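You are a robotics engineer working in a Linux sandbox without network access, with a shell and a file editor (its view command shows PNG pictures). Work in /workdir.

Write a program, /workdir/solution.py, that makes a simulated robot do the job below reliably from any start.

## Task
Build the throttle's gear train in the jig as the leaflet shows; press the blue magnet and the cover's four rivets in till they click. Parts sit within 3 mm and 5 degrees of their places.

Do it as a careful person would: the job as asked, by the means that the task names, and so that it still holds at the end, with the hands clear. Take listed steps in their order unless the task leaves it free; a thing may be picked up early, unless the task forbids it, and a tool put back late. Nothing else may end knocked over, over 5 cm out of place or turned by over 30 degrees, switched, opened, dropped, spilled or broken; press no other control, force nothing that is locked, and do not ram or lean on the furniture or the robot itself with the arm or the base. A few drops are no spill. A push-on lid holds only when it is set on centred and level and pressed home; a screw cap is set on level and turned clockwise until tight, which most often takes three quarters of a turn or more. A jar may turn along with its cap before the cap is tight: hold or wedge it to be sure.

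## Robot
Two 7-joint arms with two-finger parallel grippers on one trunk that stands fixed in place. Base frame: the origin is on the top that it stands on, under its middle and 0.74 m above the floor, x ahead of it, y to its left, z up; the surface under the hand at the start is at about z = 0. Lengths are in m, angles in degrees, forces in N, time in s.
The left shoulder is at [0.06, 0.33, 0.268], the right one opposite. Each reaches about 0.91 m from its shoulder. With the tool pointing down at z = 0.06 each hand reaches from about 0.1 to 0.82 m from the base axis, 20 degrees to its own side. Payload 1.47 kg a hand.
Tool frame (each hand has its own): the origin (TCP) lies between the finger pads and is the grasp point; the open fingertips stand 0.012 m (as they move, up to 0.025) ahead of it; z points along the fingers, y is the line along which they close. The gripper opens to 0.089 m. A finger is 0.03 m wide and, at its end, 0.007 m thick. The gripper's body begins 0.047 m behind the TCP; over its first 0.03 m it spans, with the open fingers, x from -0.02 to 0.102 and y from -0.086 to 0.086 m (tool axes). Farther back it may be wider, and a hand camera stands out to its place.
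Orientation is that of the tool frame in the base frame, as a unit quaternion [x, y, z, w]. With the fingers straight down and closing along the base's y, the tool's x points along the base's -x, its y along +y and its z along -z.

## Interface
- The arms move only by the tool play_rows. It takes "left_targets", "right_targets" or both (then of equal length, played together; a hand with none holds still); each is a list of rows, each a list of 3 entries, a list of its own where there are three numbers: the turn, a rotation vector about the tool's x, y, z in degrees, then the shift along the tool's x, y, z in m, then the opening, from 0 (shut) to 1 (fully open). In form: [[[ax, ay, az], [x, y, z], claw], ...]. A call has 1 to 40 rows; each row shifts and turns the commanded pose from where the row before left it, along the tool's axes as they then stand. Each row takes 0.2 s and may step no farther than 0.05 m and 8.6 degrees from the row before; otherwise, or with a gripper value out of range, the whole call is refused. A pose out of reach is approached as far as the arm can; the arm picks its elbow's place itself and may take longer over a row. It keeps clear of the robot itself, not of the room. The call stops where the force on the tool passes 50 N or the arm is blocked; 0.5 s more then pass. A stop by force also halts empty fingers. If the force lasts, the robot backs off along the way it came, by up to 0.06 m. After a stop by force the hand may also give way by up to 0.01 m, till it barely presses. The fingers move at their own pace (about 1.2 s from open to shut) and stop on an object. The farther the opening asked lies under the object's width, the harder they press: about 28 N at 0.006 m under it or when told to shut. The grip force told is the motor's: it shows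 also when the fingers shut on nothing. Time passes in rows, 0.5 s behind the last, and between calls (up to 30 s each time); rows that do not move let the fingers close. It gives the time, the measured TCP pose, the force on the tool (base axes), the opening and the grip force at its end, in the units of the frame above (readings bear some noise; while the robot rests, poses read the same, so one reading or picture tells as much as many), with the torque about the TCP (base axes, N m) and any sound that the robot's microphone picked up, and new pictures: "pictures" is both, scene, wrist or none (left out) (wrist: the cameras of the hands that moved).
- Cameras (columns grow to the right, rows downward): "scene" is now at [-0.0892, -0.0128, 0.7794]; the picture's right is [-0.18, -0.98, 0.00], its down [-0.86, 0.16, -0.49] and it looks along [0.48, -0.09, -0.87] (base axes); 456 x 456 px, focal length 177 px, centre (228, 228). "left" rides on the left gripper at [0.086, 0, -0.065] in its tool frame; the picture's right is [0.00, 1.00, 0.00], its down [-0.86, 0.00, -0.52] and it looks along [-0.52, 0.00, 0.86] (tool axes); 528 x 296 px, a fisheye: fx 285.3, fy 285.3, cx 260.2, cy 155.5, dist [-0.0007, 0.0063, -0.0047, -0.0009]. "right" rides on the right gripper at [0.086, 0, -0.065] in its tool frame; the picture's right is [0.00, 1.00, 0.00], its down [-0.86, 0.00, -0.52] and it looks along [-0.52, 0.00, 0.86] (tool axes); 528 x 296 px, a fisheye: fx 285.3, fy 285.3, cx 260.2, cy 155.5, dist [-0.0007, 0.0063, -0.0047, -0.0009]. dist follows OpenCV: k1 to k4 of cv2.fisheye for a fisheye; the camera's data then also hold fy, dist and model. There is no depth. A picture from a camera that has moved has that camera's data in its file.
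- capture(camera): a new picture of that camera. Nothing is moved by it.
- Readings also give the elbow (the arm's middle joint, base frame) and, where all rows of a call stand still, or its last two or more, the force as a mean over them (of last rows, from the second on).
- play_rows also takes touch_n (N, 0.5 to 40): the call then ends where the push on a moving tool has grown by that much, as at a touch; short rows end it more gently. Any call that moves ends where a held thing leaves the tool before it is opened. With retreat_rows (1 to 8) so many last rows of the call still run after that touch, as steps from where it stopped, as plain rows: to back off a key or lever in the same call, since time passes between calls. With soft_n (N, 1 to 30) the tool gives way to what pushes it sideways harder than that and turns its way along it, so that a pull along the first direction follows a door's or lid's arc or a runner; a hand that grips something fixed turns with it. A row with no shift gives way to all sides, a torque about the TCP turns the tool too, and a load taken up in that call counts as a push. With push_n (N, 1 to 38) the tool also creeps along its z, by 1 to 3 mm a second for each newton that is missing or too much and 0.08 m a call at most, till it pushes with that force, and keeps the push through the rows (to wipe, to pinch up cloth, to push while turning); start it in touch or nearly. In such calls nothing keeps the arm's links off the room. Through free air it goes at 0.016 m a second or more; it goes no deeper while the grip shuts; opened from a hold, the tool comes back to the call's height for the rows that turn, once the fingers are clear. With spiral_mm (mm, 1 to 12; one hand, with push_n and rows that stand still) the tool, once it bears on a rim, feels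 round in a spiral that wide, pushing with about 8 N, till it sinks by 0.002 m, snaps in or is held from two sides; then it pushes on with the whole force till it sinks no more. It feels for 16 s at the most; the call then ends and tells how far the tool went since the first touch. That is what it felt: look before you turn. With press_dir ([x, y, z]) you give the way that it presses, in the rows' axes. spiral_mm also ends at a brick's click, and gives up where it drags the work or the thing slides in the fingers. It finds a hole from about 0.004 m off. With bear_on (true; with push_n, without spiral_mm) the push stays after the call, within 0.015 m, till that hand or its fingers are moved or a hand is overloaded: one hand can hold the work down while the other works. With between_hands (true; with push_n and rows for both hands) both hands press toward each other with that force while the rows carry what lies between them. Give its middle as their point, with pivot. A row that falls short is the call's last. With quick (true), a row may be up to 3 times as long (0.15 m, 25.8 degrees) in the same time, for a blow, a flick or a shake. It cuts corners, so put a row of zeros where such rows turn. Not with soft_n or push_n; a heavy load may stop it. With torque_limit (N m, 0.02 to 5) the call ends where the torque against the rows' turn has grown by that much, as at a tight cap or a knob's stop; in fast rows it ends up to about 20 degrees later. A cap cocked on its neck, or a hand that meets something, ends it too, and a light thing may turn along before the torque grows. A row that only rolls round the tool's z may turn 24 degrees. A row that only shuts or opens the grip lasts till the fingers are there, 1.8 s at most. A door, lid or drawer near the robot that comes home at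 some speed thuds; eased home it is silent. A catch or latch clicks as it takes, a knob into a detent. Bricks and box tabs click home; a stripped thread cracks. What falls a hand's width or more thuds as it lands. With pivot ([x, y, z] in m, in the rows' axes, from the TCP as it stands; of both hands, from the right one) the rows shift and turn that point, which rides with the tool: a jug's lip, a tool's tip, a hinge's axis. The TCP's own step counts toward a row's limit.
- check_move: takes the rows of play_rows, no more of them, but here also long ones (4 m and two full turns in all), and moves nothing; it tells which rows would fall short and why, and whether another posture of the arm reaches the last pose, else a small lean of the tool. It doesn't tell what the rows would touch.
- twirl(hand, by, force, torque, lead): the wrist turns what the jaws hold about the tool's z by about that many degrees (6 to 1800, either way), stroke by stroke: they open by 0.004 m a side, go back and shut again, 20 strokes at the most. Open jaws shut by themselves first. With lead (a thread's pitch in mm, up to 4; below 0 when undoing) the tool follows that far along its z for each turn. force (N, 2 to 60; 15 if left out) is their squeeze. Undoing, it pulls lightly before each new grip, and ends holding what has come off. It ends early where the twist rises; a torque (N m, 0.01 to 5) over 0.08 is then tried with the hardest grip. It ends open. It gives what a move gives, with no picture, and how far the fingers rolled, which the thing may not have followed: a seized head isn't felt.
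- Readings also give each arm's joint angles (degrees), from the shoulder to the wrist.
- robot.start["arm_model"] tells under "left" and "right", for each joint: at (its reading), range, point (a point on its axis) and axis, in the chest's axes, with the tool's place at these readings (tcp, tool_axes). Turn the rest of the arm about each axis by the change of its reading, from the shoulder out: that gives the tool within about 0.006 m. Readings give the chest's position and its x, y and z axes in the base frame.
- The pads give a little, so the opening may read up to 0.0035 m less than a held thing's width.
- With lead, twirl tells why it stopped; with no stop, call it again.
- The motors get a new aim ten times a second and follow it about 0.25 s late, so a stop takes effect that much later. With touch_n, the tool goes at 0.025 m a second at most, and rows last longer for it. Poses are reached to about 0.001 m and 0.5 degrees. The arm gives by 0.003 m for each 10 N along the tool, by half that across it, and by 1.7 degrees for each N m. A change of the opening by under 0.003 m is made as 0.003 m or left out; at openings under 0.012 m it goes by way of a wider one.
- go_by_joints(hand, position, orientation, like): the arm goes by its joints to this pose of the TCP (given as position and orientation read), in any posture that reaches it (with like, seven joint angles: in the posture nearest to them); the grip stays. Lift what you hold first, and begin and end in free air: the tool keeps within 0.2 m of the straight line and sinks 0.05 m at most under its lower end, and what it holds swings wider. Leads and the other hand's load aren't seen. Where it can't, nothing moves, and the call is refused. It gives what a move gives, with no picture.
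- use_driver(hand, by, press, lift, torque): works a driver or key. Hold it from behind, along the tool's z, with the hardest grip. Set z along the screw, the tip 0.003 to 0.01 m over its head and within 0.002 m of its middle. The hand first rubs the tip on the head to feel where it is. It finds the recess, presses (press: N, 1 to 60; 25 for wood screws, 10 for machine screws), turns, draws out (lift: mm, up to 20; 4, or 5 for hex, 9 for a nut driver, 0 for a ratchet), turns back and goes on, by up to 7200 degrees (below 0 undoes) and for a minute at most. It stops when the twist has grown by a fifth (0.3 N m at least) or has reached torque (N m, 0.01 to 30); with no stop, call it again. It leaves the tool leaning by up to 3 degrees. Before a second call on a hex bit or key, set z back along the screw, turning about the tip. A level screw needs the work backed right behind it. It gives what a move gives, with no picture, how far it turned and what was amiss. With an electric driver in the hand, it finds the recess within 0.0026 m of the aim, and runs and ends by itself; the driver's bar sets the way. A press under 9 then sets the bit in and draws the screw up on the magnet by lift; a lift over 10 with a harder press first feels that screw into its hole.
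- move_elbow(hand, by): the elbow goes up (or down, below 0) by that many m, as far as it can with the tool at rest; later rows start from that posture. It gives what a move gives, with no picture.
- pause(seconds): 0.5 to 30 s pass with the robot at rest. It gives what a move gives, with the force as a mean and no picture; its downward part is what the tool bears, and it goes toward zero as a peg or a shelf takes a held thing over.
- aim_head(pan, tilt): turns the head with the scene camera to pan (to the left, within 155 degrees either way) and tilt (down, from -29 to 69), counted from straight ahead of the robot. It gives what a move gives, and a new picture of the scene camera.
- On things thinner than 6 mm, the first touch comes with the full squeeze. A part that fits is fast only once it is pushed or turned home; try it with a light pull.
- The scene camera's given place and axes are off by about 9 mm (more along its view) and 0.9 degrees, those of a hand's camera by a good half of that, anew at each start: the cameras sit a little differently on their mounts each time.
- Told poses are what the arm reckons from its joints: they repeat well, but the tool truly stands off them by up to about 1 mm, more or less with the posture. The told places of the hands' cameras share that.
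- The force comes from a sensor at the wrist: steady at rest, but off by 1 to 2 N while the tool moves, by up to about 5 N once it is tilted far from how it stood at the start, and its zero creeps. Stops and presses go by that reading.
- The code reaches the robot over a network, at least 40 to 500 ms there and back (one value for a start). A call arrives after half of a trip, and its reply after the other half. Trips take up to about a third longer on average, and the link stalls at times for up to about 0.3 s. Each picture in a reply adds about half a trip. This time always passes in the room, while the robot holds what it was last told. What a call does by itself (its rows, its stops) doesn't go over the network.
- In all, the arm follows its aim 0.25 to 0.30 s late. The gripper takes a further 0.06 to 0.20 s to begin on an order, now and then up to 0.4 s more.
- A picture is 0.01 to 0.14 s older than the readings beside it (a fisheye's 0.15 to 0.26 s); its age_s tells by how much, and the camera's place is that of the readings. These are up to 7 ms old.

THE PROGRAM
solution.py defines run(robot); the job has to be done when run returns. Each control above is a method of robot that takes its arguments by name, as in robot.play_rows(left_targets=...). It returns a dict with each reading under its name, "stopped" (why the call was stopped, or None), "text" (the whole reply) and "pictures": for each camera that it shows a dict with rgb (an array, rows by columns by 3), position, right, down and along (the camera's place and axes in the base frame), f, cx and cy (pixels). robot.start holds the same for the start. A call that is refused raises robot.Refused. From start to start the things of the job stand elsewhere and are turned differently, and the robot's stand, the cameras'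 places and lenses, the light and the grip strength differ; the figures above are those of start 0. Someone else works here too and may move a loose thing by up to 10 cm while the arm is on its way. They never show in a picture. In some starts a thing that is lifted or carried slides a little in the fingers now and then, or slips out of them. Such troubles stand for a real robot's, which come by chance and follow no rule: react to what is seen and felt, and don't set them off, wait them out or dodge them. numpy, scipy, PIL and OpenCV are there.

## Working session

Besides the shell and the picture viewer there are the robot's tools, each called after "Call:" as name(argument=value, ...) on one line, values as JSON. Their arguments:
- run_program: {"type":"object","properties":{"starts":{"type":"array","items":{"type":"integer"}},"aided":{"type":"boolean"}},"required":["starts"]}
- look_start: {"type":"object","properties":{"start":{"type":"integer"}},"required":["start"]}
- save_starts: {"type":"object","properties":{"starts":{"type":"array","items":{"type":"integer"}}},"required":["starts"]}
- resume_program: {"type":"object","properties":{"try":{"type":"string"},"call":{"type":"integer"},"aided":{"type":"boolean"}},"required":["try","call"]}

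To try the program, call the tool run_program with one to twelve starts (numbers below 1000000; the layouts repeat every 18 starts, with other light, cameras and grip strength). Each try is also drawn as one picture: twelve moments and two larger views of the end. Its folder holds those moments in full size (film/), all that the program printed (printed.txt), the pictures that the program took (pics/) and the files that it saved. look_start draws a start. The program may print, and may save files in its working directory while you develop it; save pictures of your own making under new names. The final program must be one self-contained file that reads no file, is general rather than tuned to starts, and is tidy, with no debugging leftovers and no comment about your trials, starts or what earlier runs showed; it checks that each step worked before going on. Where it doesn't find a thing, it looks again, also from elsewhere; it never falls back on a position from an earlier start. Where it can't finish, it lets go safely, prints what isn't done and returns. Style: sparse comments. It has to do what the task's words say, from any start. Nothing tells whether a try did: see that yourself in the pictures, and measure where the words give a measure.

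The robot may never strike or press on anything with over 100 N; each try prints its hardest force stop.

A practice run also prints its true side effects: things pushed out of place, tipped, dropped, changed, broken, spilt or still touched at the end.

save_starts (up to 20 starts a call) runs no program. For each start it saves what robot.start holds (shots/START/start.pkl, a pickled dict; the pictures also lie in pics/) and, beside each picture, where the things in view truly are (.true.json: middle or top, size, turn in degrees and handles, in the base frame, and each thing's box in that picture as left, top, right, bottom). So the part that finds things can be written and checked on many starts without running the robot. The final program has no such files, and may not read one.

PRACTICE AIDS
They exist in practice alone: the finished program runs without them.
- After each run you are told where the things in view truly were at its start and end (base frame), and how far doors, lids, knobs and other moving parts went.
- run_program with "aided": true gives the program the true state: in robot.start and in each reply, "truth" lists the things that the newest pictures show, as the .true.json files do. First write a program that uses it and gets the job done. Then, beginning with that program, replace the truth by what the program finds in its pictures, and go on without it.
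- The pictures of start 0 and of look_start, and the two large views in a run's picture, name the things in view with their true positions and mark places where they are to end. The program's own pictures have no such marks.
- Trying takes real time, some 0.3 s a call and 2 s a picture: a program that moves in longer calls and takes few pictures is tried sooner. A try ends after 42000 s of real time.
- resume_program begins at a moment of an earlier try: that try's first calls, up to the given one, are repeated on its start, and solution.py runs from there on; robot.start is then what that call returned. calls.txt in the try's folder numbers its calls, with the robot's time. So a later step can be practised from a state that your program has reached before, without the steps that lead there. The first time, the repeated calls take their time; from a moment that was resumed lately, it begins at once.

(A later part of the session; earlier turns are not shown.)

```bash
cd /workdir && cat src/a_core.py src/b_cell.py
```

```text
"""Assembles the throttle's gear train: motor, axle, spring, gear, magnet, idler, cover, rivets."""
import cv2
import numpy as np
from scipy import ndimage as ndi
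from scipy.optimize import least_squares
from scipy.sparse.csgraph import dijkstra
from scipy.spatial.transform import Rotation as Rot

MM = 1e-3
UP = np.array([0.0, 0.0, 1.0])
HANDS = ('left', 'right')


class Trouble(Exception):
    """A step did not work and may be tried again."""


# ---------------------------------------------------------------- geometry

def mm(*v):
    return np.array(v, float) * MM


def unit(v):
    v = np.asarray(v, float)
    return v / (np.linalg.norm(v, axis=-1, keepdims=True) + 1e-12)


def norm(v):
    return float(np.linalg.norm(v))


def turn(axis, degrees):
    return Rot.from_rotvec(unit(axis) * np.radians(degrees)).as_matrix()


def angle(a, b):
    return float(np.degrees(np.arccos(np.clip(unit(a) @ unit(b), -1, 1))))


def heading(v):
    return float(np.degrees(np.arctan2(v[1], v[0])))


def swing(a, b):
    """The shortest rotation that takes direction a to direction b."""
    axis = np.cross(a, b)
    if norm(axis) < 1e-9:
        axis = np.cross(a, [0.6, 0.8, 0.0])
    return turn(axis, angle(a, b))


class Pose:
    def __init__(self, p=(0, 0, 0), R=np.eye(3)):
        self.p, self.R = np.array(p, float), np.array(R, float)

    def __matmul__(self, other):
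        if isinstance(other, Pose):
            return Pose(self.p + self.R @ other.p, self.R @ other.R)
        return np.asarray(other, float) @ self.R.T + self.p

    def inv(self):
        return Pose(-self.R.T @ self.p, self.R.T)

    def moved(self, shift):
        return Pose(self.p + shift, self.R)

    def turned(self, R, about):
        return Pose(about + R @ (self.p - about), R @ self.R)

    def angle_to(self, other):
        return float(np.degrees(Rot.from_matrix(self.R.T @ other.R).magnitude()))

    @property
    def axis(self):
        return self.R[:, 2]


def flat(x, y, yaw=0.0, z=0.0):
    return Pose([x, y, z], turn(UP, yaw))


def tool_axes(yaw, pitch=0.0, roll=0.0):
    """Fingers down at zero; with pitch they point away from the camera's side."""
    return turn(UP, yaw) @ turn([0, 1, 0], -pitch) @ turn([1, 0, 0], roll) @ np.diag([-1.0, 1.0, -1.0])


def ring(centre, radius, n=24):
    a = np.arange(n) * 2 * np.pi / n
    out = np.stack([np.cos(a), np.sin(a), 0 * a], -1)
    return np.asarray(centre) + radius * out, out


def prism(x, y, z0, z1, hx=0.0, hy=0.0, r=0.0, yaw=0.0):
    """An upright box of half sides hx, hy, grown sideways by r; all in mm."""
    return Pose(mm(x, y, (z0 + z1) / 2), turn(UP, yaw)), mm(hx, hy, (z1 - z0) / 2, r)


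def placed(pose, prisms):
    return [(pose @ frame, size) for frame, size in prisms]


def distance(prisms, points, radii=0.0, reach=0.05):
    """Signed distance of each ball to the nearest prism, exact up to reach."""
    shape = points.shape[:-1]
    pts = points.reshape(-1, 3)
    rad = np.broadcast_to(radii, shape).reshape(-1)
    best = np.full(len(pts), reach)
    for frame, size in prisms:
        off = pts - frame.p
        near = np.flatnonzero(np.einsum('ij,ij->i', off, off) < (norm(size[:3]) + size[3] + rad + reach) ** 2)
        if len(near):
            q = np.abs(off[near] @ frame.R) - size[:3]
            side = np.hypot(*np.maximum(q[:, :2], 0).T) + np.minimum(q[:, :2].max(1), 0) - size[3]
            d = np.hypot(np.maximum(side, 0), np.maximum(q[:, 2], 0)) + np.minimum(np.maximum(side, q[:, 2]), 0)
            best[near] = np.minimum(best[near], d - rad[near])
    return best.reshape(shape)


def hidden(prisms, eye, points, gap=1.5 * MM):
    """Tells for each point whether a prism stands between it and the eye."""
    out = np.zeros(len(points), bool)
    length = np.linalg.norm(eye - points, axis=1)
    for frame, size in prisms:
        o = (points - frame.p) @ frame.R
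        d = unit(eye - points) @ frame.R
        d[np.abs(d) < 1e-9] = 1e-9
        half = size[:3] + [size[3], size[3], 0]
        a, b = (-half - o) / d, (half - o) / d
        t0 = np.maximum(np.minimum(a, b).max(1), gap)
        t1 = np.minimum(np.maximum(a, b).min(1), length)
        hit = np.flatnonzero((t0 < t1) & ~out)
        if len(hit) and size[3] > 0:
            t = t0[hit, None] + (t1 - t0)[hit, None] * np.linspace(0, 1, 15)
            q = np.abs(o[hit, None, :2] + t[..., None] * d[hit, None, :2]) - size[:2]
            hit = hit[(np.linalg.norm(np.maximum(q, 0), axis=-1) < size[3]).any(1)]
        out[hit] = True
    return out


# ---------------------------------------------------------------- cameras

class View:
    """A picture; the error of the camera's mount is shared with the arm and refined there."""

    def __init__(self, picture, mount, tool=None, width=None):
        self.rgb = picture['rgb']
        self.focal = np.array([picture['f'], picture.get('fy', picture['f'])])
        self.centre = np.array([picture['cx'], picture['cy']])
        self.dist = picture.get('dist')
        axes = np.array([picture['right'], picture['down'], picture['along']]).T
        self.told = Pose(picture['position'], Rot.from_matrix(axes).as_matrix())
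        self.mount, self.tool, self.width = mount, tool, width
        self.shades = self.slopes = None
        self.size = np.array(self.rgb.shape[1::-1])
        self.grey = self.rgb.mean(2, dtype=np.float32)
        self.light = np.log(self.grey + 10)

    def pose(self, error=None):
        e = self.mount if error is None else error
        return self.told @ Pose(e[:3], Rot.from_rotvec(e[3:]).as_matrix())

    @property
    def eye(self):
        return self.told @ self.mount[:3]

    def _stretch(self, t):
        if self.dist is None:
            return np.tan(t) / t
        k, t2 = self.dist, t * t
        return 1 + t2 * (k[0] + t2 * (k[1] + t2 * (k[2] + t2 * k[3])))

    def project(self, points, error=None):
        q = self.pose(error).inv() @ points
        r = np.hypot(q[..., 0], q[..., 1]) + 1e-12
        t = np.arctan2(r, q[..., 2])
        return q[..., :2] * (t * self._stretch(np.minimum(t, 1.3)) / r)[..., None] * self.focal + self.centre

    def rays(self, uv):
        xy = (np.asarray(uv, float) - self.centre) / self.focal
        td = np.linalg.norm(xy, axis=-1, keepdims=True) + 1e-12
        t = td
        for _ in range(4):
            t = td / self._stretch(t)
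        return np.concatenate([np.sin(t) * xy / td, np.cos(t)], -1) @ self.pose().R.T

    def on_level(self, uv, z):
        d = self.rays(uv)
        return self.eye + d * (z - self.eye[2]) / np.minimum(d[..., 2:], -1e-3)

    def inside(self, uv, border=3):
        return ((uv > border) & (uv < self.size - 1 - border)).all(-1)

    def sample(self, image, points):
        uv = self.project(points).astype(np.float32)
        return cv2.remap(image, uv[..., 0], uv[..., 1], cv2.INTER_LINEAR)

    def edges(self, image, uv, normal, reach):
        """Where the image rises most steeply along each normal, and how steeply."""
        s = np.arange(-reach - 0.75, reach + 0.76, 0.25)
        q = (uv[:, None] + s[:, None] * normal[:, None])
        v = ndi.map_coordinates(ndi.spline_filter(image, output=np.float32), [q[..., 1], q[..., 0]],
                                prefilter=False, mode='nearest')
        g = v[:, 4:] - v[:, :-4]
        i, k = g[:, 1:-1].argmax(1) + 1, np.arange(len(uv))
        a, b, c = g[k, i - 1], g[k, i], g[k, i + 1]
        off = s[i + 2] + 0.25 * np.clip(0.5 * (a - c) / np.minimum(a - 2 * b + c, -1e-9), -1, 1)
        return uv + off[:, None] * normal, b * ((b >= a) & (b >= c) & self.inside(uv))

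    def normals(self, points, along, outward):
        uv = self.project(points)
        t = self.project(points + 1e-4 * along) - uv
        n = unit(np.stack([t[:, 1], -t[:, 0]], -1))
        return uv, n * np.sign(((self.project(points + 1e-4 * outward) - uv) * n).sum(1))[:, None]


def plane_grid(pose, half_x, half_y, step):
    x, y = np.meshgrid(np.arange(-half_x, half_x + step / 2, step),
                       np.arange(-half_y, half_y + step / 2, step), indexing='ij')
    return pose @ np.stack([x, y, 0 * x], -1)


# ---------------------------------------------------------------- the arm

FULL_OPEN = 0.0888
CAMERA = Pose([0.086, 0, -0.065], [[0, -0.857, -0.516], [1, 0, 0], [0, -0.516, 0.857]])


def tip_reach(width):
    """How far the fingertips stand ahead of the TCP at this opening."""
    return MM * float(np.interp(width / MM, [0, 8, 18, 27, 40, 53, 71, 89],
                                [24.4, 25.0, 25.2, 25.0, 24.2, 22.6, 18.5, 12.3]))


def finger_prisms(width):
    w, tip = width / MM / 2, tip_reach(width) / MM
    return [prism(0, s * (w + t / 2), tip - back, tip - front, 15, t / 2)
            for s in (-1, 1) for t, front, back in ((6.5, 0, 10), (12.5, 10, 37), (18, 37, 60))]


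def hand_balls(width):
    """Balls (x, y, z, radius) that stand for the gripper, in the tool frame."""
    w, tip = width / MM / 2, tip_reach(width) / MM
    knee = np.array([np.interp(2 * w, [0, 35, 89], v) for v in ([48, 62, 80], [-44, -49, -67])])
    balls = []
    for s in (-1, 1):
        for x in np.linspace(-13.5, 13.5, 9):
            balls += [(x, s * (w + y), tip - z, 1.5) for y in (1.5, 5) for z in (1.5, 5, 8.5)]
        for x in np.linspace(-12, 12, 5):
            balls += [(x, s * (w + y), tip - z, 3) for y in (3, 9.5) for z in (13, 19, 25, 31, 37)]
        root = np.array([w + 9, tip - 42])
        for f in np.linspace(0, 1, 6):
            y, z = root + f * (knee - root)
            balls += [(0, s * y, z, 8)] + [(x, s * ((w + 6) * (1 - f) + 18 * f), root[1] - f * 25, 7) for x in (-8, 8)]
        balls += [(0, s * (knee[0] + 50) / 2, (knee[1] - 85) / 2, 8)]
    for z, hx in ((-55, 13), (-68, 16), (-85, 20), (-105, 24), (-125, 27), (-145, 29)):
        balls += [(x, y, z, 9) for x in (-hx, 0, hx) for y in np.linspace(-45, 45, 7)]
    balls += [(x, y, z, 10) for x, z in ((84, -72), (97, -66), (103, -80), (90, -86)) for y in (-5, 5)]
    balls += [(x, 0, -120 + 0.66 * (x - 37), 9) for x in (45, 60, 75)]
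    balls += [(x, y, -51, 4.5) for x in (-17, 17) for y in np.linspace(-48, 48, 13)]
    balls += [(x, y, z, 5) for x in (-51, -43, -35) for y in (-12.5, -4, 4, 12.5) for z in (-84, -94, -104, -115)]
    balls += [(0, 0, z, 44) for z in (-175, -205, -235, -262)] + [(0, y, -165, 14) for y in (-50, 50)]
    return np.array(balls) * MM


class Chain:
    """Kinematics of one arm, for many postures at once."""

    def __init__(self, start, hand):
        model = start['arm_model'][hand]
        chest = Pose(start['chest position'], np.array(start['chest axes']).T)
        self.rest, self.limits = np.array(model['at']), np.array(model['range'])
        self.points, self.axes = chest @ model['point'], unit(np.array(model['axis']) @ chest.R.T)
        self.tool = chest @ Pose(model['tcp'], Rot.from_matrix(np.array(model['tool_axes']).T).as_matrix())
        self.cross = np.cross(np.eye(3), self.axes[:, None])
        self.shoulder = self.points[0]

    def forward(self, q):
        a = np.radians(np.atleast_2d(q) - self.rest)[..., None, None]
        steps = np.eye(3) + np.sin(a) * self.cross + (1 - np.cos(a)) * (self.cross @ self.cross)
        R, t = np.broadcast_to(np.eye(3), (len(a), 3, 3)), np.zeros((len(a), 3))
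        points, axes = [], []
        for i in range(7):
            points.append(R @ self.points[i] + t)
            axes.append(R @ self.axes[i])
            R = R @ steps[:, i]
            t = points[-1] - R @ self.points[i]
        return R @ self.tool.p + t, R @ self.tool.R, np.stack(points, 1), np.stack(axes, 1)

    def pose(self, q):
        p, R, _, _ = self.forward(q)
        return Pose(p[0], R[0])

    def solve(self, poses, seeds, rounds=30):
        """Joint angles for the poses, the third joint held near its seed, and their strain."""
        goal_p, goal_R = np.array([x.p for x in poses]), np.array([x.R for x in poses])
        q = np.array(seeds, float)
        third = q[:, 2].copy()
        for k in range(rounds):
            p, R, points, axes = self.forward(q)
            error = np.hstack([goal_p - p, 0.3 * Rot.from_matrix(goal_R @ R.transpose(0, 2, 1)).as_rotvec()])
            J = np.concatenate([np.cross(axes, p[:, None] - points), 0.3 * axes], 2)
            inverse = J @ np.linalg.inv(J.transpose(0, 2, 1) @ J + 1e-4 * np.eye(6))
            pull = np.zeros_like(q)
            if k < rounds - 6:
                pull[:, 2] = 0.6 * (third - q[:, 2])
            step = pull + (inverse @ (np.degrees(error) - (pull[:, None] @ J)[:, 0])[..., None])[..., 0]
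            q += step * np.minimum(1, 30 / (np.abs(step).max(1, keepdims=True) + 1e-9))
        q[:, 0::2] = (q[:, 0::2] + 180) % 360 - 180
        return q, np.where(np.linalg.norm(error, axis=1) < 3e-4, self.strain(q), np.inf)

    def strain(self, q):
        """Low for an easy posture with the elbow up, infinite at a joint's limit."""
        room = np.minimum(q - self.limits[:, 0], self.limits[:, 1] - q)
        tight = (np.maximum(0, 1 - room / [50, 30, 50, 15, 40, 30, 55]) ** 2).sum(1)
        cost = 3 * tight + (q[:, 2] / 70) ** 2 + (q[:, 4] / 130) ** 2 + np.maximum(0, 1 - q[:, 3] / 50) ** 2 * 6
        cost += 5 * np.maximum(0, 1 - np.abs(q[:, 5]) / 25) ** 2 + 0.6 * (q[:, 5] < 0)
        return np.where((room > [8, 6, 8, 3, 8, 6, 8]).all(1), cost, np.inf)

    def postures(self, poses):
        """For each pose a few postures and their strains."""
        options = [(0, 0, 50), (45, 0, 50), (-45, 0, 50), (0, 100, 60), (0, -100, 60), (0, 0, -40)]
        seeds = []
        for pose in poses:
            wrist = pose.p - 0.25 * pose.axis - self.shoulder
            first = heading(wrist) * np.sign(self.axes[0, 2])
            seeds += [[first, 0, third, 130, fifth, sixth, 0] for third, fifth, sixth in options]
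        seeds = np.array(seeds, float)
        goals = [pose for pose in poses for _ in options]
        _, R, _, axes = self.forward(seeds)
        want = np.array([g.R[:, 1] for g in goals])
        seeds[:, 6] = np.degrees(np.arctan2((np.cross(R[:, :, 1], want) * axes[:, 6]).sum(1),
                                            (R[:, :, 1] * want).sum(1)))
        q, cost = self.solve(goals, seeds)
        return q.reshape(len(poses), -1, 7), cost.reshape(len(poses), -1)

    def link_balls(self, q):
        """Centres of balls along upper arm, forearm and wrist, and their radii."""
        p, R, points, axes = self.forward(q)
        shoulder, elbow, wrist = points[:, 1], points[:, 3], points[:, 5]
        flange = p - 0.25 * R[:, :, 2]
        bend = wrist + axes[:, 4] * (((elbow - wrist) * axes[:, 4]).sum(1, keepdims=True) * 0.65)
        runs = [(shoulder, elbow, 5, 0.075), (elbow, bend, 3, 0.07), (bend, wrist, 5, 0.052), (wrist, flange, 3, 0.05)]
        centres = [a + f * (b - a) for a, b, n, _ in runs for f in np.linspace(0, 1, n + 1)[1:]]
        centres += [wrist + s * 0.035 * axes[:, 5] for s in (-1, 1)]
        return np.stack(centres, 1), np.array([r for _, _, n, r in runs for _ in range(n)] + [0.05, 0.05])
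< truncated lines 347-388 >
...for v in shift], min(1.0, self.opening / FULL_OPEN)]

    def line(self, goal, step=0.03, **options):
        """Moves the tool straight to the goal."""
        start = self.aim
        rotation = Rot.from_matrix(start.R.T @ goal.R).as_rotvec()
        n = int(np.clip(np.ceil(max(norm(goal.p - start.p) / step, np.degrees(norm(rotation)) / 7)), 1, 40))
        rows = [self.row(np.degrees(rotation) / n,
                         (goal.p - start.p) / n @ start.R @ Rot.from_rotvec(rotation * i / n).as_matrix())
                for i in range(n)]
        reply = self.play(rows, **options)
        self.aim = self.pose if reply['stopped'] else goal
        return reply

    def settle(self, goal, within=0.6 * MM, tries=3):
        """Moves in free air till the measured pose is the goal."""
        if norm(goal.p - self.aim.p) > 2 * MM or goal.angle_to(self.aim) > 1:
            if self.line(goal)['stopped']:
                raise Trouble('the hand met something')
        for _ in range(tries):
            miss, askew = goal.p - self.pose.p, self.pose.angle_to(goal) > 0.6
            if norm(miss * [1, 1, 0.5]) < within and not askew:
                break
            R = goal.R @ self.pose.R.T @ self.aim.R if askew else self.aim.R
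            if self.line(Pose(self.aim.p + miss * (1 if norm(miss) > 1.2 * MM else 0.7), R))['stopped']:
                raise Trouble('the hand met something')
        if norm(goal.p - self.pose.p) > 2.5 * MM:
            raise Trouble('a pose is out of reach')
        if norm(self.aim.p - self.pose.p) > 1.5 * MM or self.aim.angle_to(self.pose) > 1:
            self.aim = self.pose

    def swing_to(self, q, halvings=2):
        goal = self.chain.pose(q)
        try:
            reply = self.call('go_by_joints', hand=self.hand, position=goal.p.tolist(),
                              orientation=Rot.from_matrix(goal.R).as_quat().tolist(), like=[float(v) for v in q])
        except self.robot.Refused as refusal:
            if not halvings:
                raise Trouble(f'a move was refused: {refusal}')
            self.swing_to((self.joints + q) / 2, halvings - 1)
            return self.swing_to(q, halvings - 1)
        self.aim = self.pose if reply['stopped'] else goal
        if reply['stopped'] or norm(self.pose.p - goal.p) > 5 * MM:
            self.aim = self.pose
            raise Trouble('the arm did not get there')

    def grip(self, width):
        self.opening = width
        return self.play([self.row()])

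    def look(self):
        picture = self.call('capture', camera=self.hand)['pictures'][self.hand]
        return View(picture, self.mount, self.pose, self.width)
# ---------------------------------------------------------------- the things of the job

# The jig's frame lies on the bench under the throttle shaft; its y runs to the motor's pocket.
FLOOR, POST_TOP, BOSS_TOP, SHAFT_TOP = 77, 99, 85, 114
AXLE_Y, MOTOR_Y = 36, 62
POSTS = [(-52.15, 0), (-43.15, MOTOR_Y), (43.15, MOTOR_Y), (52.15, 0)]
JIG_HOLES = [(x, y, POST_TOP, 3.28) for x, y in POSTS] + [(0, AXLE_Y, BOSS_TOP, 3.2), (0, MOTOR_Y, FLOOR, 15.3)]


def egg(z0, z1, big, small):
    """The housing's outline: round at both ends and tapered between them."""
    slope = np.degrees(np.arcsin((big - small) / MOTOR_Y))
    half = MOTOR_Y / 2 * np.cos(np.radians(slope))
    return ([prism(0, 0, z0, z1, r=big), prism(0, MOTOR_Y, z0, z1, r=small)]
            + [prism(s * (big - small) / 2, MOTOR_Y / 2, z0, z1, 0, half, small, s * slope) for s in (-1, 1)])


def wall(z0, z1, big, small):
    """A thin wall along that outline."""
    corners = ([(big * np.cos(a), big * np.sin(a)) for a in np.radians(np.linspace(172, 368, 7))]
               + [(small * np.cos(a), MOTOR_Y + small * np.sin(a)) for a in np.radians(np.linspace(8, 172, 5))])
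    pairs = zip(np.array(corners), np.roll(corners, -1, 0))
    return [prism(*(a + b) / 2, z0, z1, norm(b - a) / 2, 0, 1.4, heading(b - a)) for a, b in pairs]


JIG = (egg(68, FLOOR, 37, 28) + wall(FLOOR, 83, 31.5, 22.5)
       + [prism(x, y, 70, POST_TOP, r=6.5) for x, y in POSTS]
       + [prism(0, y, 70, FLOOR, abs(x), 0, 8.5) for x, y in POSTS[:2]]
       + [prism(0, 0, FLOOR, SHAFT_TOP, r=4.3), prism(0, 0, FLOOR, 87, r=11.3),
          prism(0, AXLE_Y, FLOOR, BOSS_TOP, r=5.5), prism(0, MOTOR_Y, 12, 70, r=20),
          prism(0, 0, 12, 70, 52, 26), prism(54, 0, 12, 58, 7, 46), prism(0, 28, 0, 11, 65, 85)]
       + [prism(x, y, 11, 18, r=6) for x in (-55, 55) for y in (-47, 103)])
MAST = [prism(0, 0, 0, 60, r=52), prism(10, 0, 40, 106, 63, 27), prism(-30, 0, 0, 800, 45, 5, 18)]
SIGN_FRAME = [prism(585, 0, 270, 1200, 200, 1200)]
UNSEEN = [prism(420, 0, 0, 268, 180, 700), prism(100, 0, 0, 118, 300, 500)]


class Cell:
    """Both arms and what is known to stand around them."""

    def __init__(self, robot):
        self.readings = dict(robot.start)
        self.arms = {hand: Arm(robot, hand, self.readings) for hand in HANDS}
        self.jig = None
        self.fixtures = {}
        self.unseen = []
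        self.parts = []
        self.views = []

    def other(self, arm):
        return self.arms['left' if arm.hand == 'right' else 'right']

    @property
    def clicks(self):
        return sum(arm.clicks for arm in self.arms.values())

    def part(self, name):
        return next(part for part in self.parts if part.name == name and not part.fitted)

    def solids(self, without=()):
        out = MAST + [p for prisms in self.fixtures.values() for p in prisms]
        for part in self.parts:
            if part.pose is not None and part not in without:
                out = out + part.prisms()
        return out

    def obstacles(self, without=()):
        return self.solids(without) + self.unseen

    def bases(self):
        return [prism(*arm.chain.shoulder[:2] / MM, 0, 200, r=64) for arm in self.arms.values()]

    def hand_room(self, poses, width, without=()):
        """The gripper's least distance from the things around it, for each pose."""
        balls = hand_balls(width)
        points = np.array([pose @ balls[:, :3] for pose in poses])
        room = distance(self.obstacles(without) + self.bases(), points, balls[:, 3], 0.02)
        return np.minimum(room, points[..., 2] - balls[:, 3]).min(1)

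    def arm_room(self, arm, q, other_q=None):
        """The least distance of the arm's links from the things and of all of it from the robot."""
        links, radii = arm.chain.link_balls(q)
        room = np.minimum(distance(self.obstacles(), links, radii), links[..., 2] - radii).min(1)
        p, R, _, _ = arm.chain.forward(q)
        coarse = mm((0, 0, 0, 35), (0, 35, -60, 45), (0, -35, -60, 45), (0, 0, -120, 58), (90, 0, -78, 28),
                    (0, 0, -190, 45))
        hand = p[:, None] + coarse[:, :3] @ R.transpose(0, 2, 1)
        mine, my_radii = np.concatenate([links, hand], 1), np.r_[radii, coarse[:, 3]]

        def gap(a, ra, b, rb):
            return (np.linalg.norm(a[:, :, None] - b[:, None], axis=-1) - ra[:, None] - rb).min((1, 2))

        other = self.other(arm)
        other_q = other.joints if other_q is None else other_q
        theirs = np.vstack([other.chain.link_balls(other_q)[0][0], other.chain.pose(other_q) @ coarse[:, :3],
                            other.chain.shoulder])
        room = np.minimum(room, gap(mine, my_radii, theirs[None], np.r_[my_radii, 0.095]) - 0.05)
        own = np.concatenate([np.broadcast_to(arm.chain.shoulder, (len(p), 1, 3)), links[:, :5]], 1)
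        room = np.minimum(room, gap(mine[:, 12:], my_radii[12:], own, np.r_[0.095, radii[:5]]) + 0.01)
        room = np.minimum(room, gap(hand, coarse[:, 3], links[:, 6:11], radii[6:11]) + 0.01)
        return np.minimum(room, distance(self.bases(), links[:, 8:], radii[8:]).min(1) + 0.01)

    def swing_room(self, arm, q0, q1):
        q = np.linspace(q0, q1, int(np.abs(q1 - q0).max() / 3) + 3)
        poses = [Pose(p, R) for p, R in zip(*arm.chain.forward(q)[:2])]
        room = np.minimum(self.hand_room(poses, arm.width), self.arm_room(arm, q) + 0.01)
        if arm.held:
            outline = arm.held.grasp @ arm.held.outline()
            points = np.array([pose @ outline for pose in poses])
            room = np.minimum(room, np.minimum(distance(self.solids(), points), points[..., 2]).min(1))
        return room

    def ladder(self, arm, q):
        """The posture and others with the hand ever higher over the same spot."""
        rungs, pose = [q], arm.chain.pose(q)
        for rise in (0.025, 0.055, 0.09, 0.14, 0.22):
            high, cost = arm.chain.solve([pose.moved(UP * rise)], rungs[-1:], 16)
            if np.isfinite(cost[0]) and np.abs(high[0] - rungs[-1]).max() < 40:
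                rungs.append(high[0])
        return rungs

    def home(self, arm, near, outward=0.0, ahead=0.3):
        """A posture with the hand high in front of the shoulder."""
        side = np.sign(arm.chain.shoulder[1])
        spot = arm.chain.shoulder + turn(UP, side * outward) @ [ahead, 0, 0.08]
        q, cost = arm.chain.postures([Pose(spot, tool_axes(yaw)) for yaw in range(0, 360, 30)])
        q, cost = q[:, 0], cost[:, 0]
        return q[np.argmin(cost + np.abs(q[:, 6] - near[6]) / 90)]

    def route(self, arm, goal):
        """The postures to pass on the shortest free way to the goal, or None."""
        def free(a, b):
            room = self.swing_room(arm, a, b)
            return room.min() > min(0.015, 0.8 * room[0] - 0.5 * MM, 0.8 * room[-1] - 0.5 * MM, room[0], room[-1]) - 1e-4

        start = arm.joints
        if free(start, goal):
            return [goal]
        nodes = self.ladder(arm, start) + self.ladder(arm, goal)[::-1]
        homes = [self.home(arm, near, *where) for near in (start, goal) for where in ((0, 0.3), (-35, 0.3), (0, 0.2))]
        nodes = np.array(nodes[:1] + homes + arm.trail + nodes[1:])
        rooms = [self.swing_room(arm, q, q)[0] for q in nodes]
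        cost = 40 + np.abs(nodes[:, None] - nodes).max(2)
        bad = [k for k, room in enumerate(rooms[1:-1], 1) if room < min(0.004, rooms[0], rooms[-1])]
        cost[bad], cost[:, bad], cost[0, -1], good = np.inf, np.inf, np.inf, set()
        while True:
            before = dijkstra(cost, indices=0, return_predecessors=True)[1]
            if before[-1] < 0:
                return None
            path = [len(nodes) - 1]
            while path[0]:
                path.insert(0, before[path[0]])
            for a, b in zip(path, path[1:]):
                if (a, b) not in good and not free(nodes[a], nodes[b]):
                    cost[a, b] = np.inf
                    break
                good.add((a, b))
            else:
                return list(nodes[path[1:]])

    def travel(self, arm, goal):
        """Brings the arm to a posture; the other arm makes way."""
        self.park(self.other(arm))
        self.follow(arm, goal)

    def follow(self, arm, goal):
        stops = self.route(arm, goal)
        if stops is None:
            raise Trouble('no free way for the arm')
        arm.trail = arm.trail[-4:] + [arm.joints] + stops
        while stops:
            q = np.linspace(arm.joints, stops[0], 9)
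            p = arm.chain.forward(q)[0]
            bow = np.linalg.norm(p - np.linspace(p[0], p[-1], 9), axis=1).max()
            if bow > 0.12 or p[:, 2].min() < min(p[0, 2], p[-1, 2]) - 0.03:
                stops.insert(0, q[4])
            elif np.abs(q[-1] - q[0]).max() > 0.3:
                arm.swing_to(stops.pop(0))
            else:
                stops.pop(0)

    def parking(self, arm):
        """A posture as far out to the arm's own side as the sign's frame allows."""
        if arm.parking is None:
            for outward in (-30, -15, 0, 15, 30, 45, 60):
                q = self.home(arm, np.zeros(7), outward, 0.27)
                links, radii = arm.chain.link_balls(q)
                if arm.parking is not None and distance(self.fixtures['sign'], links, radii).min() < 0.025:
                    break
                arm.parking = q
        return arm.parking

    def park(self, arm):
        goal = self.parking(arm)
        if np.abs(arm.joints - goal).max() > 5:
            self.follow(arm, goal)

    def ranked(self, arm, poses, extra):
        """Safe postures for the poses, best first, as (cost, index of the pose, joint angles)."""
        q, cost = arm.chain.postures(poses)
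        index, option = np.nonzero(np.isfinite(cost))
        if not len(index):
            return []
        q = q[index, option]
        room = self.arm_room(arm, q, self.parking(self.other(arm)))
        cost = (cost[index, option] + np.asarray(extra)[index] + np.maximum(0, 0.03 - room) * 60
                + np.abs(q - arm.joints).max(1) / 400 + (np.maximum(0, q[:, 0] - 35) / 35) ** 2)
        return [(cost[k], index[k], q[k]) for k in np.argsort(cost) if room[k] > 0.005]

    def sight(self, view_or_pose, points, width, without=()):
        """Tells for each point whether the fingers and the known things leave it in sight."""
        if isinstance(view_or_pose, View):
            tool, eye = view_or_pose.tool, view_or_pose.eye
        else:
            tool, eye = view_or_pose, view_or_pose @ CAMERA.p
        fingers = [(frame, size + mm(2, 2, 2, 0)) for frame, size in finger_prisms(width)]
        return ~hidden(self.solids(without) + placed(tool, fingers), eye, points)

    def look(self, arm):
        self.views = self.views[-15:] + [arm.look()]
        return self.views[-1]

    def look_at(self, target, distance_to, slants=(0,), arms=None, avoid=(), without=()):
        """Takes a picture centred on the target, from another side than the given eyes."""
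        plans = []
        for arm in arms or self.arms.values():
            poses, extra = [], []
            for k, slant in enumerate(slants):
                for yaw in range(0, 360, 30):
                    R = tool_axes(yaw, slant - 31)
                    eye = target - R @ CAMERA.axis * distance_to
                    poses.append(Pose(eye - R @ CAMERA.p, R))
                    extra.append(0.3 * k + sum(max(0, 1 - angle(eye - target, e - target) / 45) * 6 for e in avoid))
            room = self.hand_room(poses, arm.width)
            around = ring(target, 0.008, 6)[0]
            keep = [k for k, pose in enumerate(poses) if room[k] > 0.012]
            parked = np.abs(arm.joints - self.parking(arm)).max() < 5
            extra = [extra[k] + 1.0 * parked + 8 * (~self.sight(poses[k], around, arm.width, without)).mean()
                     for k in keep]
            if keep:
                plans += [(cost, arm, q) for cost, _, q in self.ranked(arm, [poses[k] for k in keep], extra)[:3]]
        for _, arm, q in sorted(plans, key=lambda plan: plan[0]):
            try:
                self.travel(arm, q)
                return self.look(arm)
            except Trouble as trouble:
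                print('looking:', trouble)
        raise Trouble('no place to look from')
```

```bash
cd /workdir && sed -n 340,395p src/a_core.py; cat src/c_jig.py
```

```text
        shoulder, elbow, wrist = points[:, 1], points[:, 3], points[:, 5]
        flange = p - 0.25 * R[:, :, 2]
        bend = wrist + axes[:, 4] * (((elbow - wrist) * axes[:, 4]).sum(1, keepdims=True) * 0.65)
        runs = [(shoulder, elbow, 5, 0.075), (elbow, bend, 3, 0.07), (bend, wrist, 5, 0.052), (wrist, flange, 3, 0.05)]
        centres = [a + f * (b - a) for a, b, n, _ in runs for f in np.linspace(0, 1, n + 1)[1:]]
        centres += [wrist + s * 0.035 * axes[:, 5] for s in (-1, 1)]
        return np.stack(centres, 1), np.array([r for _, _, n, r in runs for _ in range(n)] + [0.05, 0.05])


class Arm:
    def __init__(self, robot, hand, readings):
        self.robot, self.hand, self.readings = robot, hand, readings
        self.chain = Chain(robot.start, hand)
        self.mount = np.zeros(6)
        self.aim = self.pose
        self.opening = self.width
        self.held = self.parking = self.jig = None
        self.clicks, self.trail = 0, []

    def read(self, name):
        return np.array(self.readings[f'{self.hand}_{name}'], float)

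    @property
    def pose(self):
        return Pose(self.read('position'), Rot.from_quat(self.read('orientation')).as_matrix())

    @property
    def joints(self):
        return self.read('joint angles')

    @property
    def width(self):
        return float(self.read('gripper_width'))

    @property
    def force(self):
        return self.read('contact_force')

    def call(self, control, **arguments):
        reply = getattr(self.robot, control)(**arguments)
        self.readings.update(reply)
        self.clicks += any('snap' in line or 'click' in line for line in reply['text'].split('\n') if 'heard' in line)
        return reply

    def play(self, rows, **options):
        return self.call('play_rows', **{f'{self.hand}_targets': rows}, **options)

    def row(self, rotation=(0, 0, 0), shift=(0, 0, 0)):
        return [[float(v) for v in rotation], [float(v) for v in shift], min(1.0, self.opening / FULL_OPEN)]

    def line(self, goal, step=0.03, **options):
        """Moves the tool straight to the goal."""
        start = self.aim
        rotation = Rot.from_matrix(start.R.T @ goal.R).as_rotvec()
        n = int(np.clip(np.ceil(max(norm(goal.p - start.p) / step, np.degrees(norm(rotation)) / 7)), 1, 40))
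        rows = [self.row(np.degrees(rotation) / n,
# ---------------------------------------------------------------- finding the jig

def patch(prisms, z, step, without=(), grow=0.0):
    """Points at height z (mm) over the prisms' footprint."""
    def under(solids):
        level = [(Pose(frame.p * [1, 1, 0], frame.R), size) for frame, size in solids]
        return distance(level, points, reach=0.1)

    points = plane_grid(Pose(), 0.16, 0.16, step * MM).reshape(-1, 3)
    keep = under(prisms) < grow * MM
    if without:
        keep &= under(without) > 0
    return points[keep] + UP * z * MM


def match(terms, around, half, step, yaws, rises=(0.0,)):
    """Slides and turns a pattern over the bench; a term is ([(view, image)], level points, weight)."""
    reach = int(max(np.linalg.norm(points[:, :2], axis=1).max() for _, points, _ in terms) / step) + 2
    n = np.ceil(np.broadcast_to(half, 2) / step).astype(int)
    best = (-np.inf, None)
    for rise in rises:
        levels = [plane_grid(around.moved(UP * (points[0, 2] + rise)), *(n + reach) * step, step) for _, points, _ in terms]
        maps = [sum(view.sample(image, level) for view, image in term[0]) for term, level in zip(terms, levels)]
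        for yaw in yaws:
            score = 0
            for image, (_, points, weight) in zip(maps, terms):
                cells = np.rint((points @ turn(UP, yaw).T)[:, :2] / step).astype(int) + reach
                kernel = np.zeros((2 * reach + 1,) * 2, np.float32)
                np.add.at(kernel, tuple(cells.T), weight / len(points))
                score = score + cv2.matchTemplate(image, kernel, cv2.TM_CCORR)
            at = np.array(np.unravel_index(score.argmax(), score.shape))
            if score.max() > best[0]:
                best = (float(score.max()), around @ flat(*(at - n) * step, yaw, rise))
    return best


def bench_maps(view, around):
    """How much each pixel looks like the blue mat, and how much lighter than the mat it is."""
    points = plane_grid(around, 0.25, 0.4, 0.01)
    seen = view.inside(view.project(points))
    r, _, b = view.rgb.astype(np.float32).transpose(2, 0, 1)
    blueness = (b - r) / (b + r + 10)
    blue, light = (view.sample(image, points)[seen] for image in (blueness, view.light))
    mat = blue >= np.percentile(blue, 50)
    return (np.clip(blueness / np.median(blue[mat]) * 2.5 - 0.7, 0, 1).astype(np.float32),
            np.clip((view.light - np.median(light[mat])) / 0.4, -1, 1).astype(np.float32))


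def find_jig(view, around, half, step, yaws):
    """The jig's rough pose: a light housing with a dark pocket over a dark plate on the mat."""
    blue, light = bench_maps(view, around)
    eye = around.inv() @ view.eye
    pocket = [prism(0, MOTOR_Y, 0, 1, r=13)]
    housing = patch(egg(0, 1, 34, 25), FLOOR + 3, step / MM, [prism(0, MOTOR_Y, 0, 1, r=17)])
    plate = patch([prism(0, 28, 0, 1, 62, 82)], 11.5, step / MM)
    mat = patch([prism(0, 28, 0, 1, 82, 102)], 0, step / MM, [prism(0, 28, 0, 1, 68, 88)])
    plate, mat = (points[~hidden(JIG, eye, points)] for points in (plate, mat))
    terms = [(blue, mat, 1), (blue, housing, -0.5), (blue, plate, -0.5), (light, housing, 0.6),
             (light, plate, -0.3), (light, patch(pocket, FLOOR, step / MM), -0.3)]
    return match([([(view, image)], points, weight) for image, points, weight in terms], around, half, step, yaws)


def find_holes(view, jig):
    """The jig's pose that lays the pattern of its small holes over the picture."""
    terms = []
    for z in (POST_TOP, BOSS_TOP):
        centres = [mm(x, y, z) for x, y, top, _ in JIG_HOLES if top == z]
        for radii, weight in (((0.7, 2), -1), ((4.2, 5.2), 1)):
            points = np.vstack([ring(c, r * MM, 12)[0] for c in centres for r in radii])
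            terms.append(([(view, view.light)], points, weight * len(centres) / 5))
    return match(terms, jig, 0.022, 0.7 * MM, np.arange(-3, 3.1, 1), np.arange(-15, 16, 5) * MM)


def hole_edges(view, jig, holes, reach, in_sight=None):
    """Rim points of the dark holes in the jig's frame, with their places and normals in the picture."""
    rings = [ring(mm(x, y, z), r * MM, 24 if r < 8 else 48) for x, y, z, r in holes]
    points, outward = (np.vstack(v) for v in zip(*rings))
    uv, normal = view.normals(jig @ points, np.cross(UP, outward) @ jig.R.T, outward @ jig.R.T)
    uv, strength = view.edges(view.grey, uv, normal, reach)
    keep = strength > 0.06 * ndi.map_coordinates(view.grey, (uv + 2 * normal).T[::-1], order=1) + 2
    if in_sight:
        keep &= in_sight(jig @ (points + UP * MM))
    return points[keep], uv[keep], normal[keep]


def calibrate(views, guesses, mount, jig):
    """Fits the camera's mount and the jig's pose to pictures of the jig's holes."""
    def unpack(x):
        return jig @ flat(x[0], x[1], np.degrees(x[2])), [x[3:9] + e for e in x[9:].reshape(-1, 6)]

    def residuals(x):
        pose, errors = unpack(x)
        out = [((view.project(pose @ points, e) - uv) * normal).sum(1) * 0.6
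               for view, e, (points, uv, normal) in zip(views, errors, seen)]
        return np.concatenate(out + [x[3:6] / 0.02, x[6:9] / 0.03, x[9:] / 0.0005])

    x = np.r_[np.zeros(3), mount, np.zeros(6 * len(views))]
    for reach in (2.5, 1.5):
        seen = [hole_edges(view, guess, JIG_HOLES, reach) for view, guess in zip(views, guesses)]
        fit = least_squares(residuals, x, loss='soft_l1', f_scale=0.3, x_scale=1e-3, max_nfev=40)
        x = fit.x
        pose, errors = unpack(x)
        mount[:] = x[3:9]
        guesses = [view.pose() @ view.pose(e).inv() @ pose for view, e in zip(views, errors)]
    return pose, guesses, float(np.median(np.abs(fit.fun))) / 0.6


def locate_station(cell):
    """Finds the jig with the head camera, which tells where the arms may go."""
    picture = cell.readings['pictures'].get('scene')
    for pan, tilt in ((0, 62), (-20, 58), (20, 58), (0, 50), (0, 68), (None, None)):
        if picture is not None:
            view = View(picture, np.zeros(6))
            _, rough = find_jig(view, flat(0.35, 0), (0.27, 0.45), 0.005, range(-80, 81, 6))
            score, jig = find_jig(view, rough, 0.03, 0.003, range(-12, 13, 2))
            if score > 1.45:
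                cell.jig, cell.unseen = jig, placed(jig, UNSEEN)
                cell.fixtures = {'jig': placed(jig, JIG), 'sign': placed(jig, SIGN_FRAME)}
                return
        if pan is None:
            raise Trouble('the jig was not found')
        for arm in cell.arms.values():
            aside = arm.chain.shoulder + [0.27, 0, 0.1]
            arm.line(Pose(aside, arm.pose.R))
        picture = cell.arms['left'].call('aim_head', pan=pan, tilt=tilt)['pictures']['scene']


def calibrate_hand(cell, arm):
    """Looks at the jig from above and from four sides, turning only the wrist between the sides."""
    view = cell.look_at(cell.jig @ mm(0, 31, 90), 0.26, arms=[arm])
    _, jig = find_jig(view, cell.jig, 0.05, 0.002, range(-10, 11, 2))
    score, guess = find_holes(view, jig)
    if score < 0.35:
        raise Trouble("the jig's holes were not found")
    views, guesses = [view], [guess]
    jig, guesses, _ = calibrate(views, guesses, arm.mount, jig)
    plans = cell.ranked(arm, [Pose(jig @ mm(0, 31, 170), tool_axes(yaw)) for yaw in range(0, 360, 45)], np.zeros(8))
    if not plans:
        raise Trouble('the jig is out of reach')
    q = plans[0][2].copy()
    for last in np.array([135, 45, -45, -135]) * (1 if arm.joints[6] > 0 else -1):
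        q[6] = last
        cell.travel(arm, q)
        view = cell.look(arm)
        score, guess = find_holes(view, jig)
        if score > 0.35:
            views.append(view)
            guesses.append(guess)
    jig, _, miss = calibrate(views, guesses, arm.mount, jig)
    if len(views) < 4 or miss > 0.6:
        raise Trouble('the hand camera could not be calibrated')
    cell.jig = arm.jig = jig
    cell.fixtures['jig'] = placed(jig, JIG)
```

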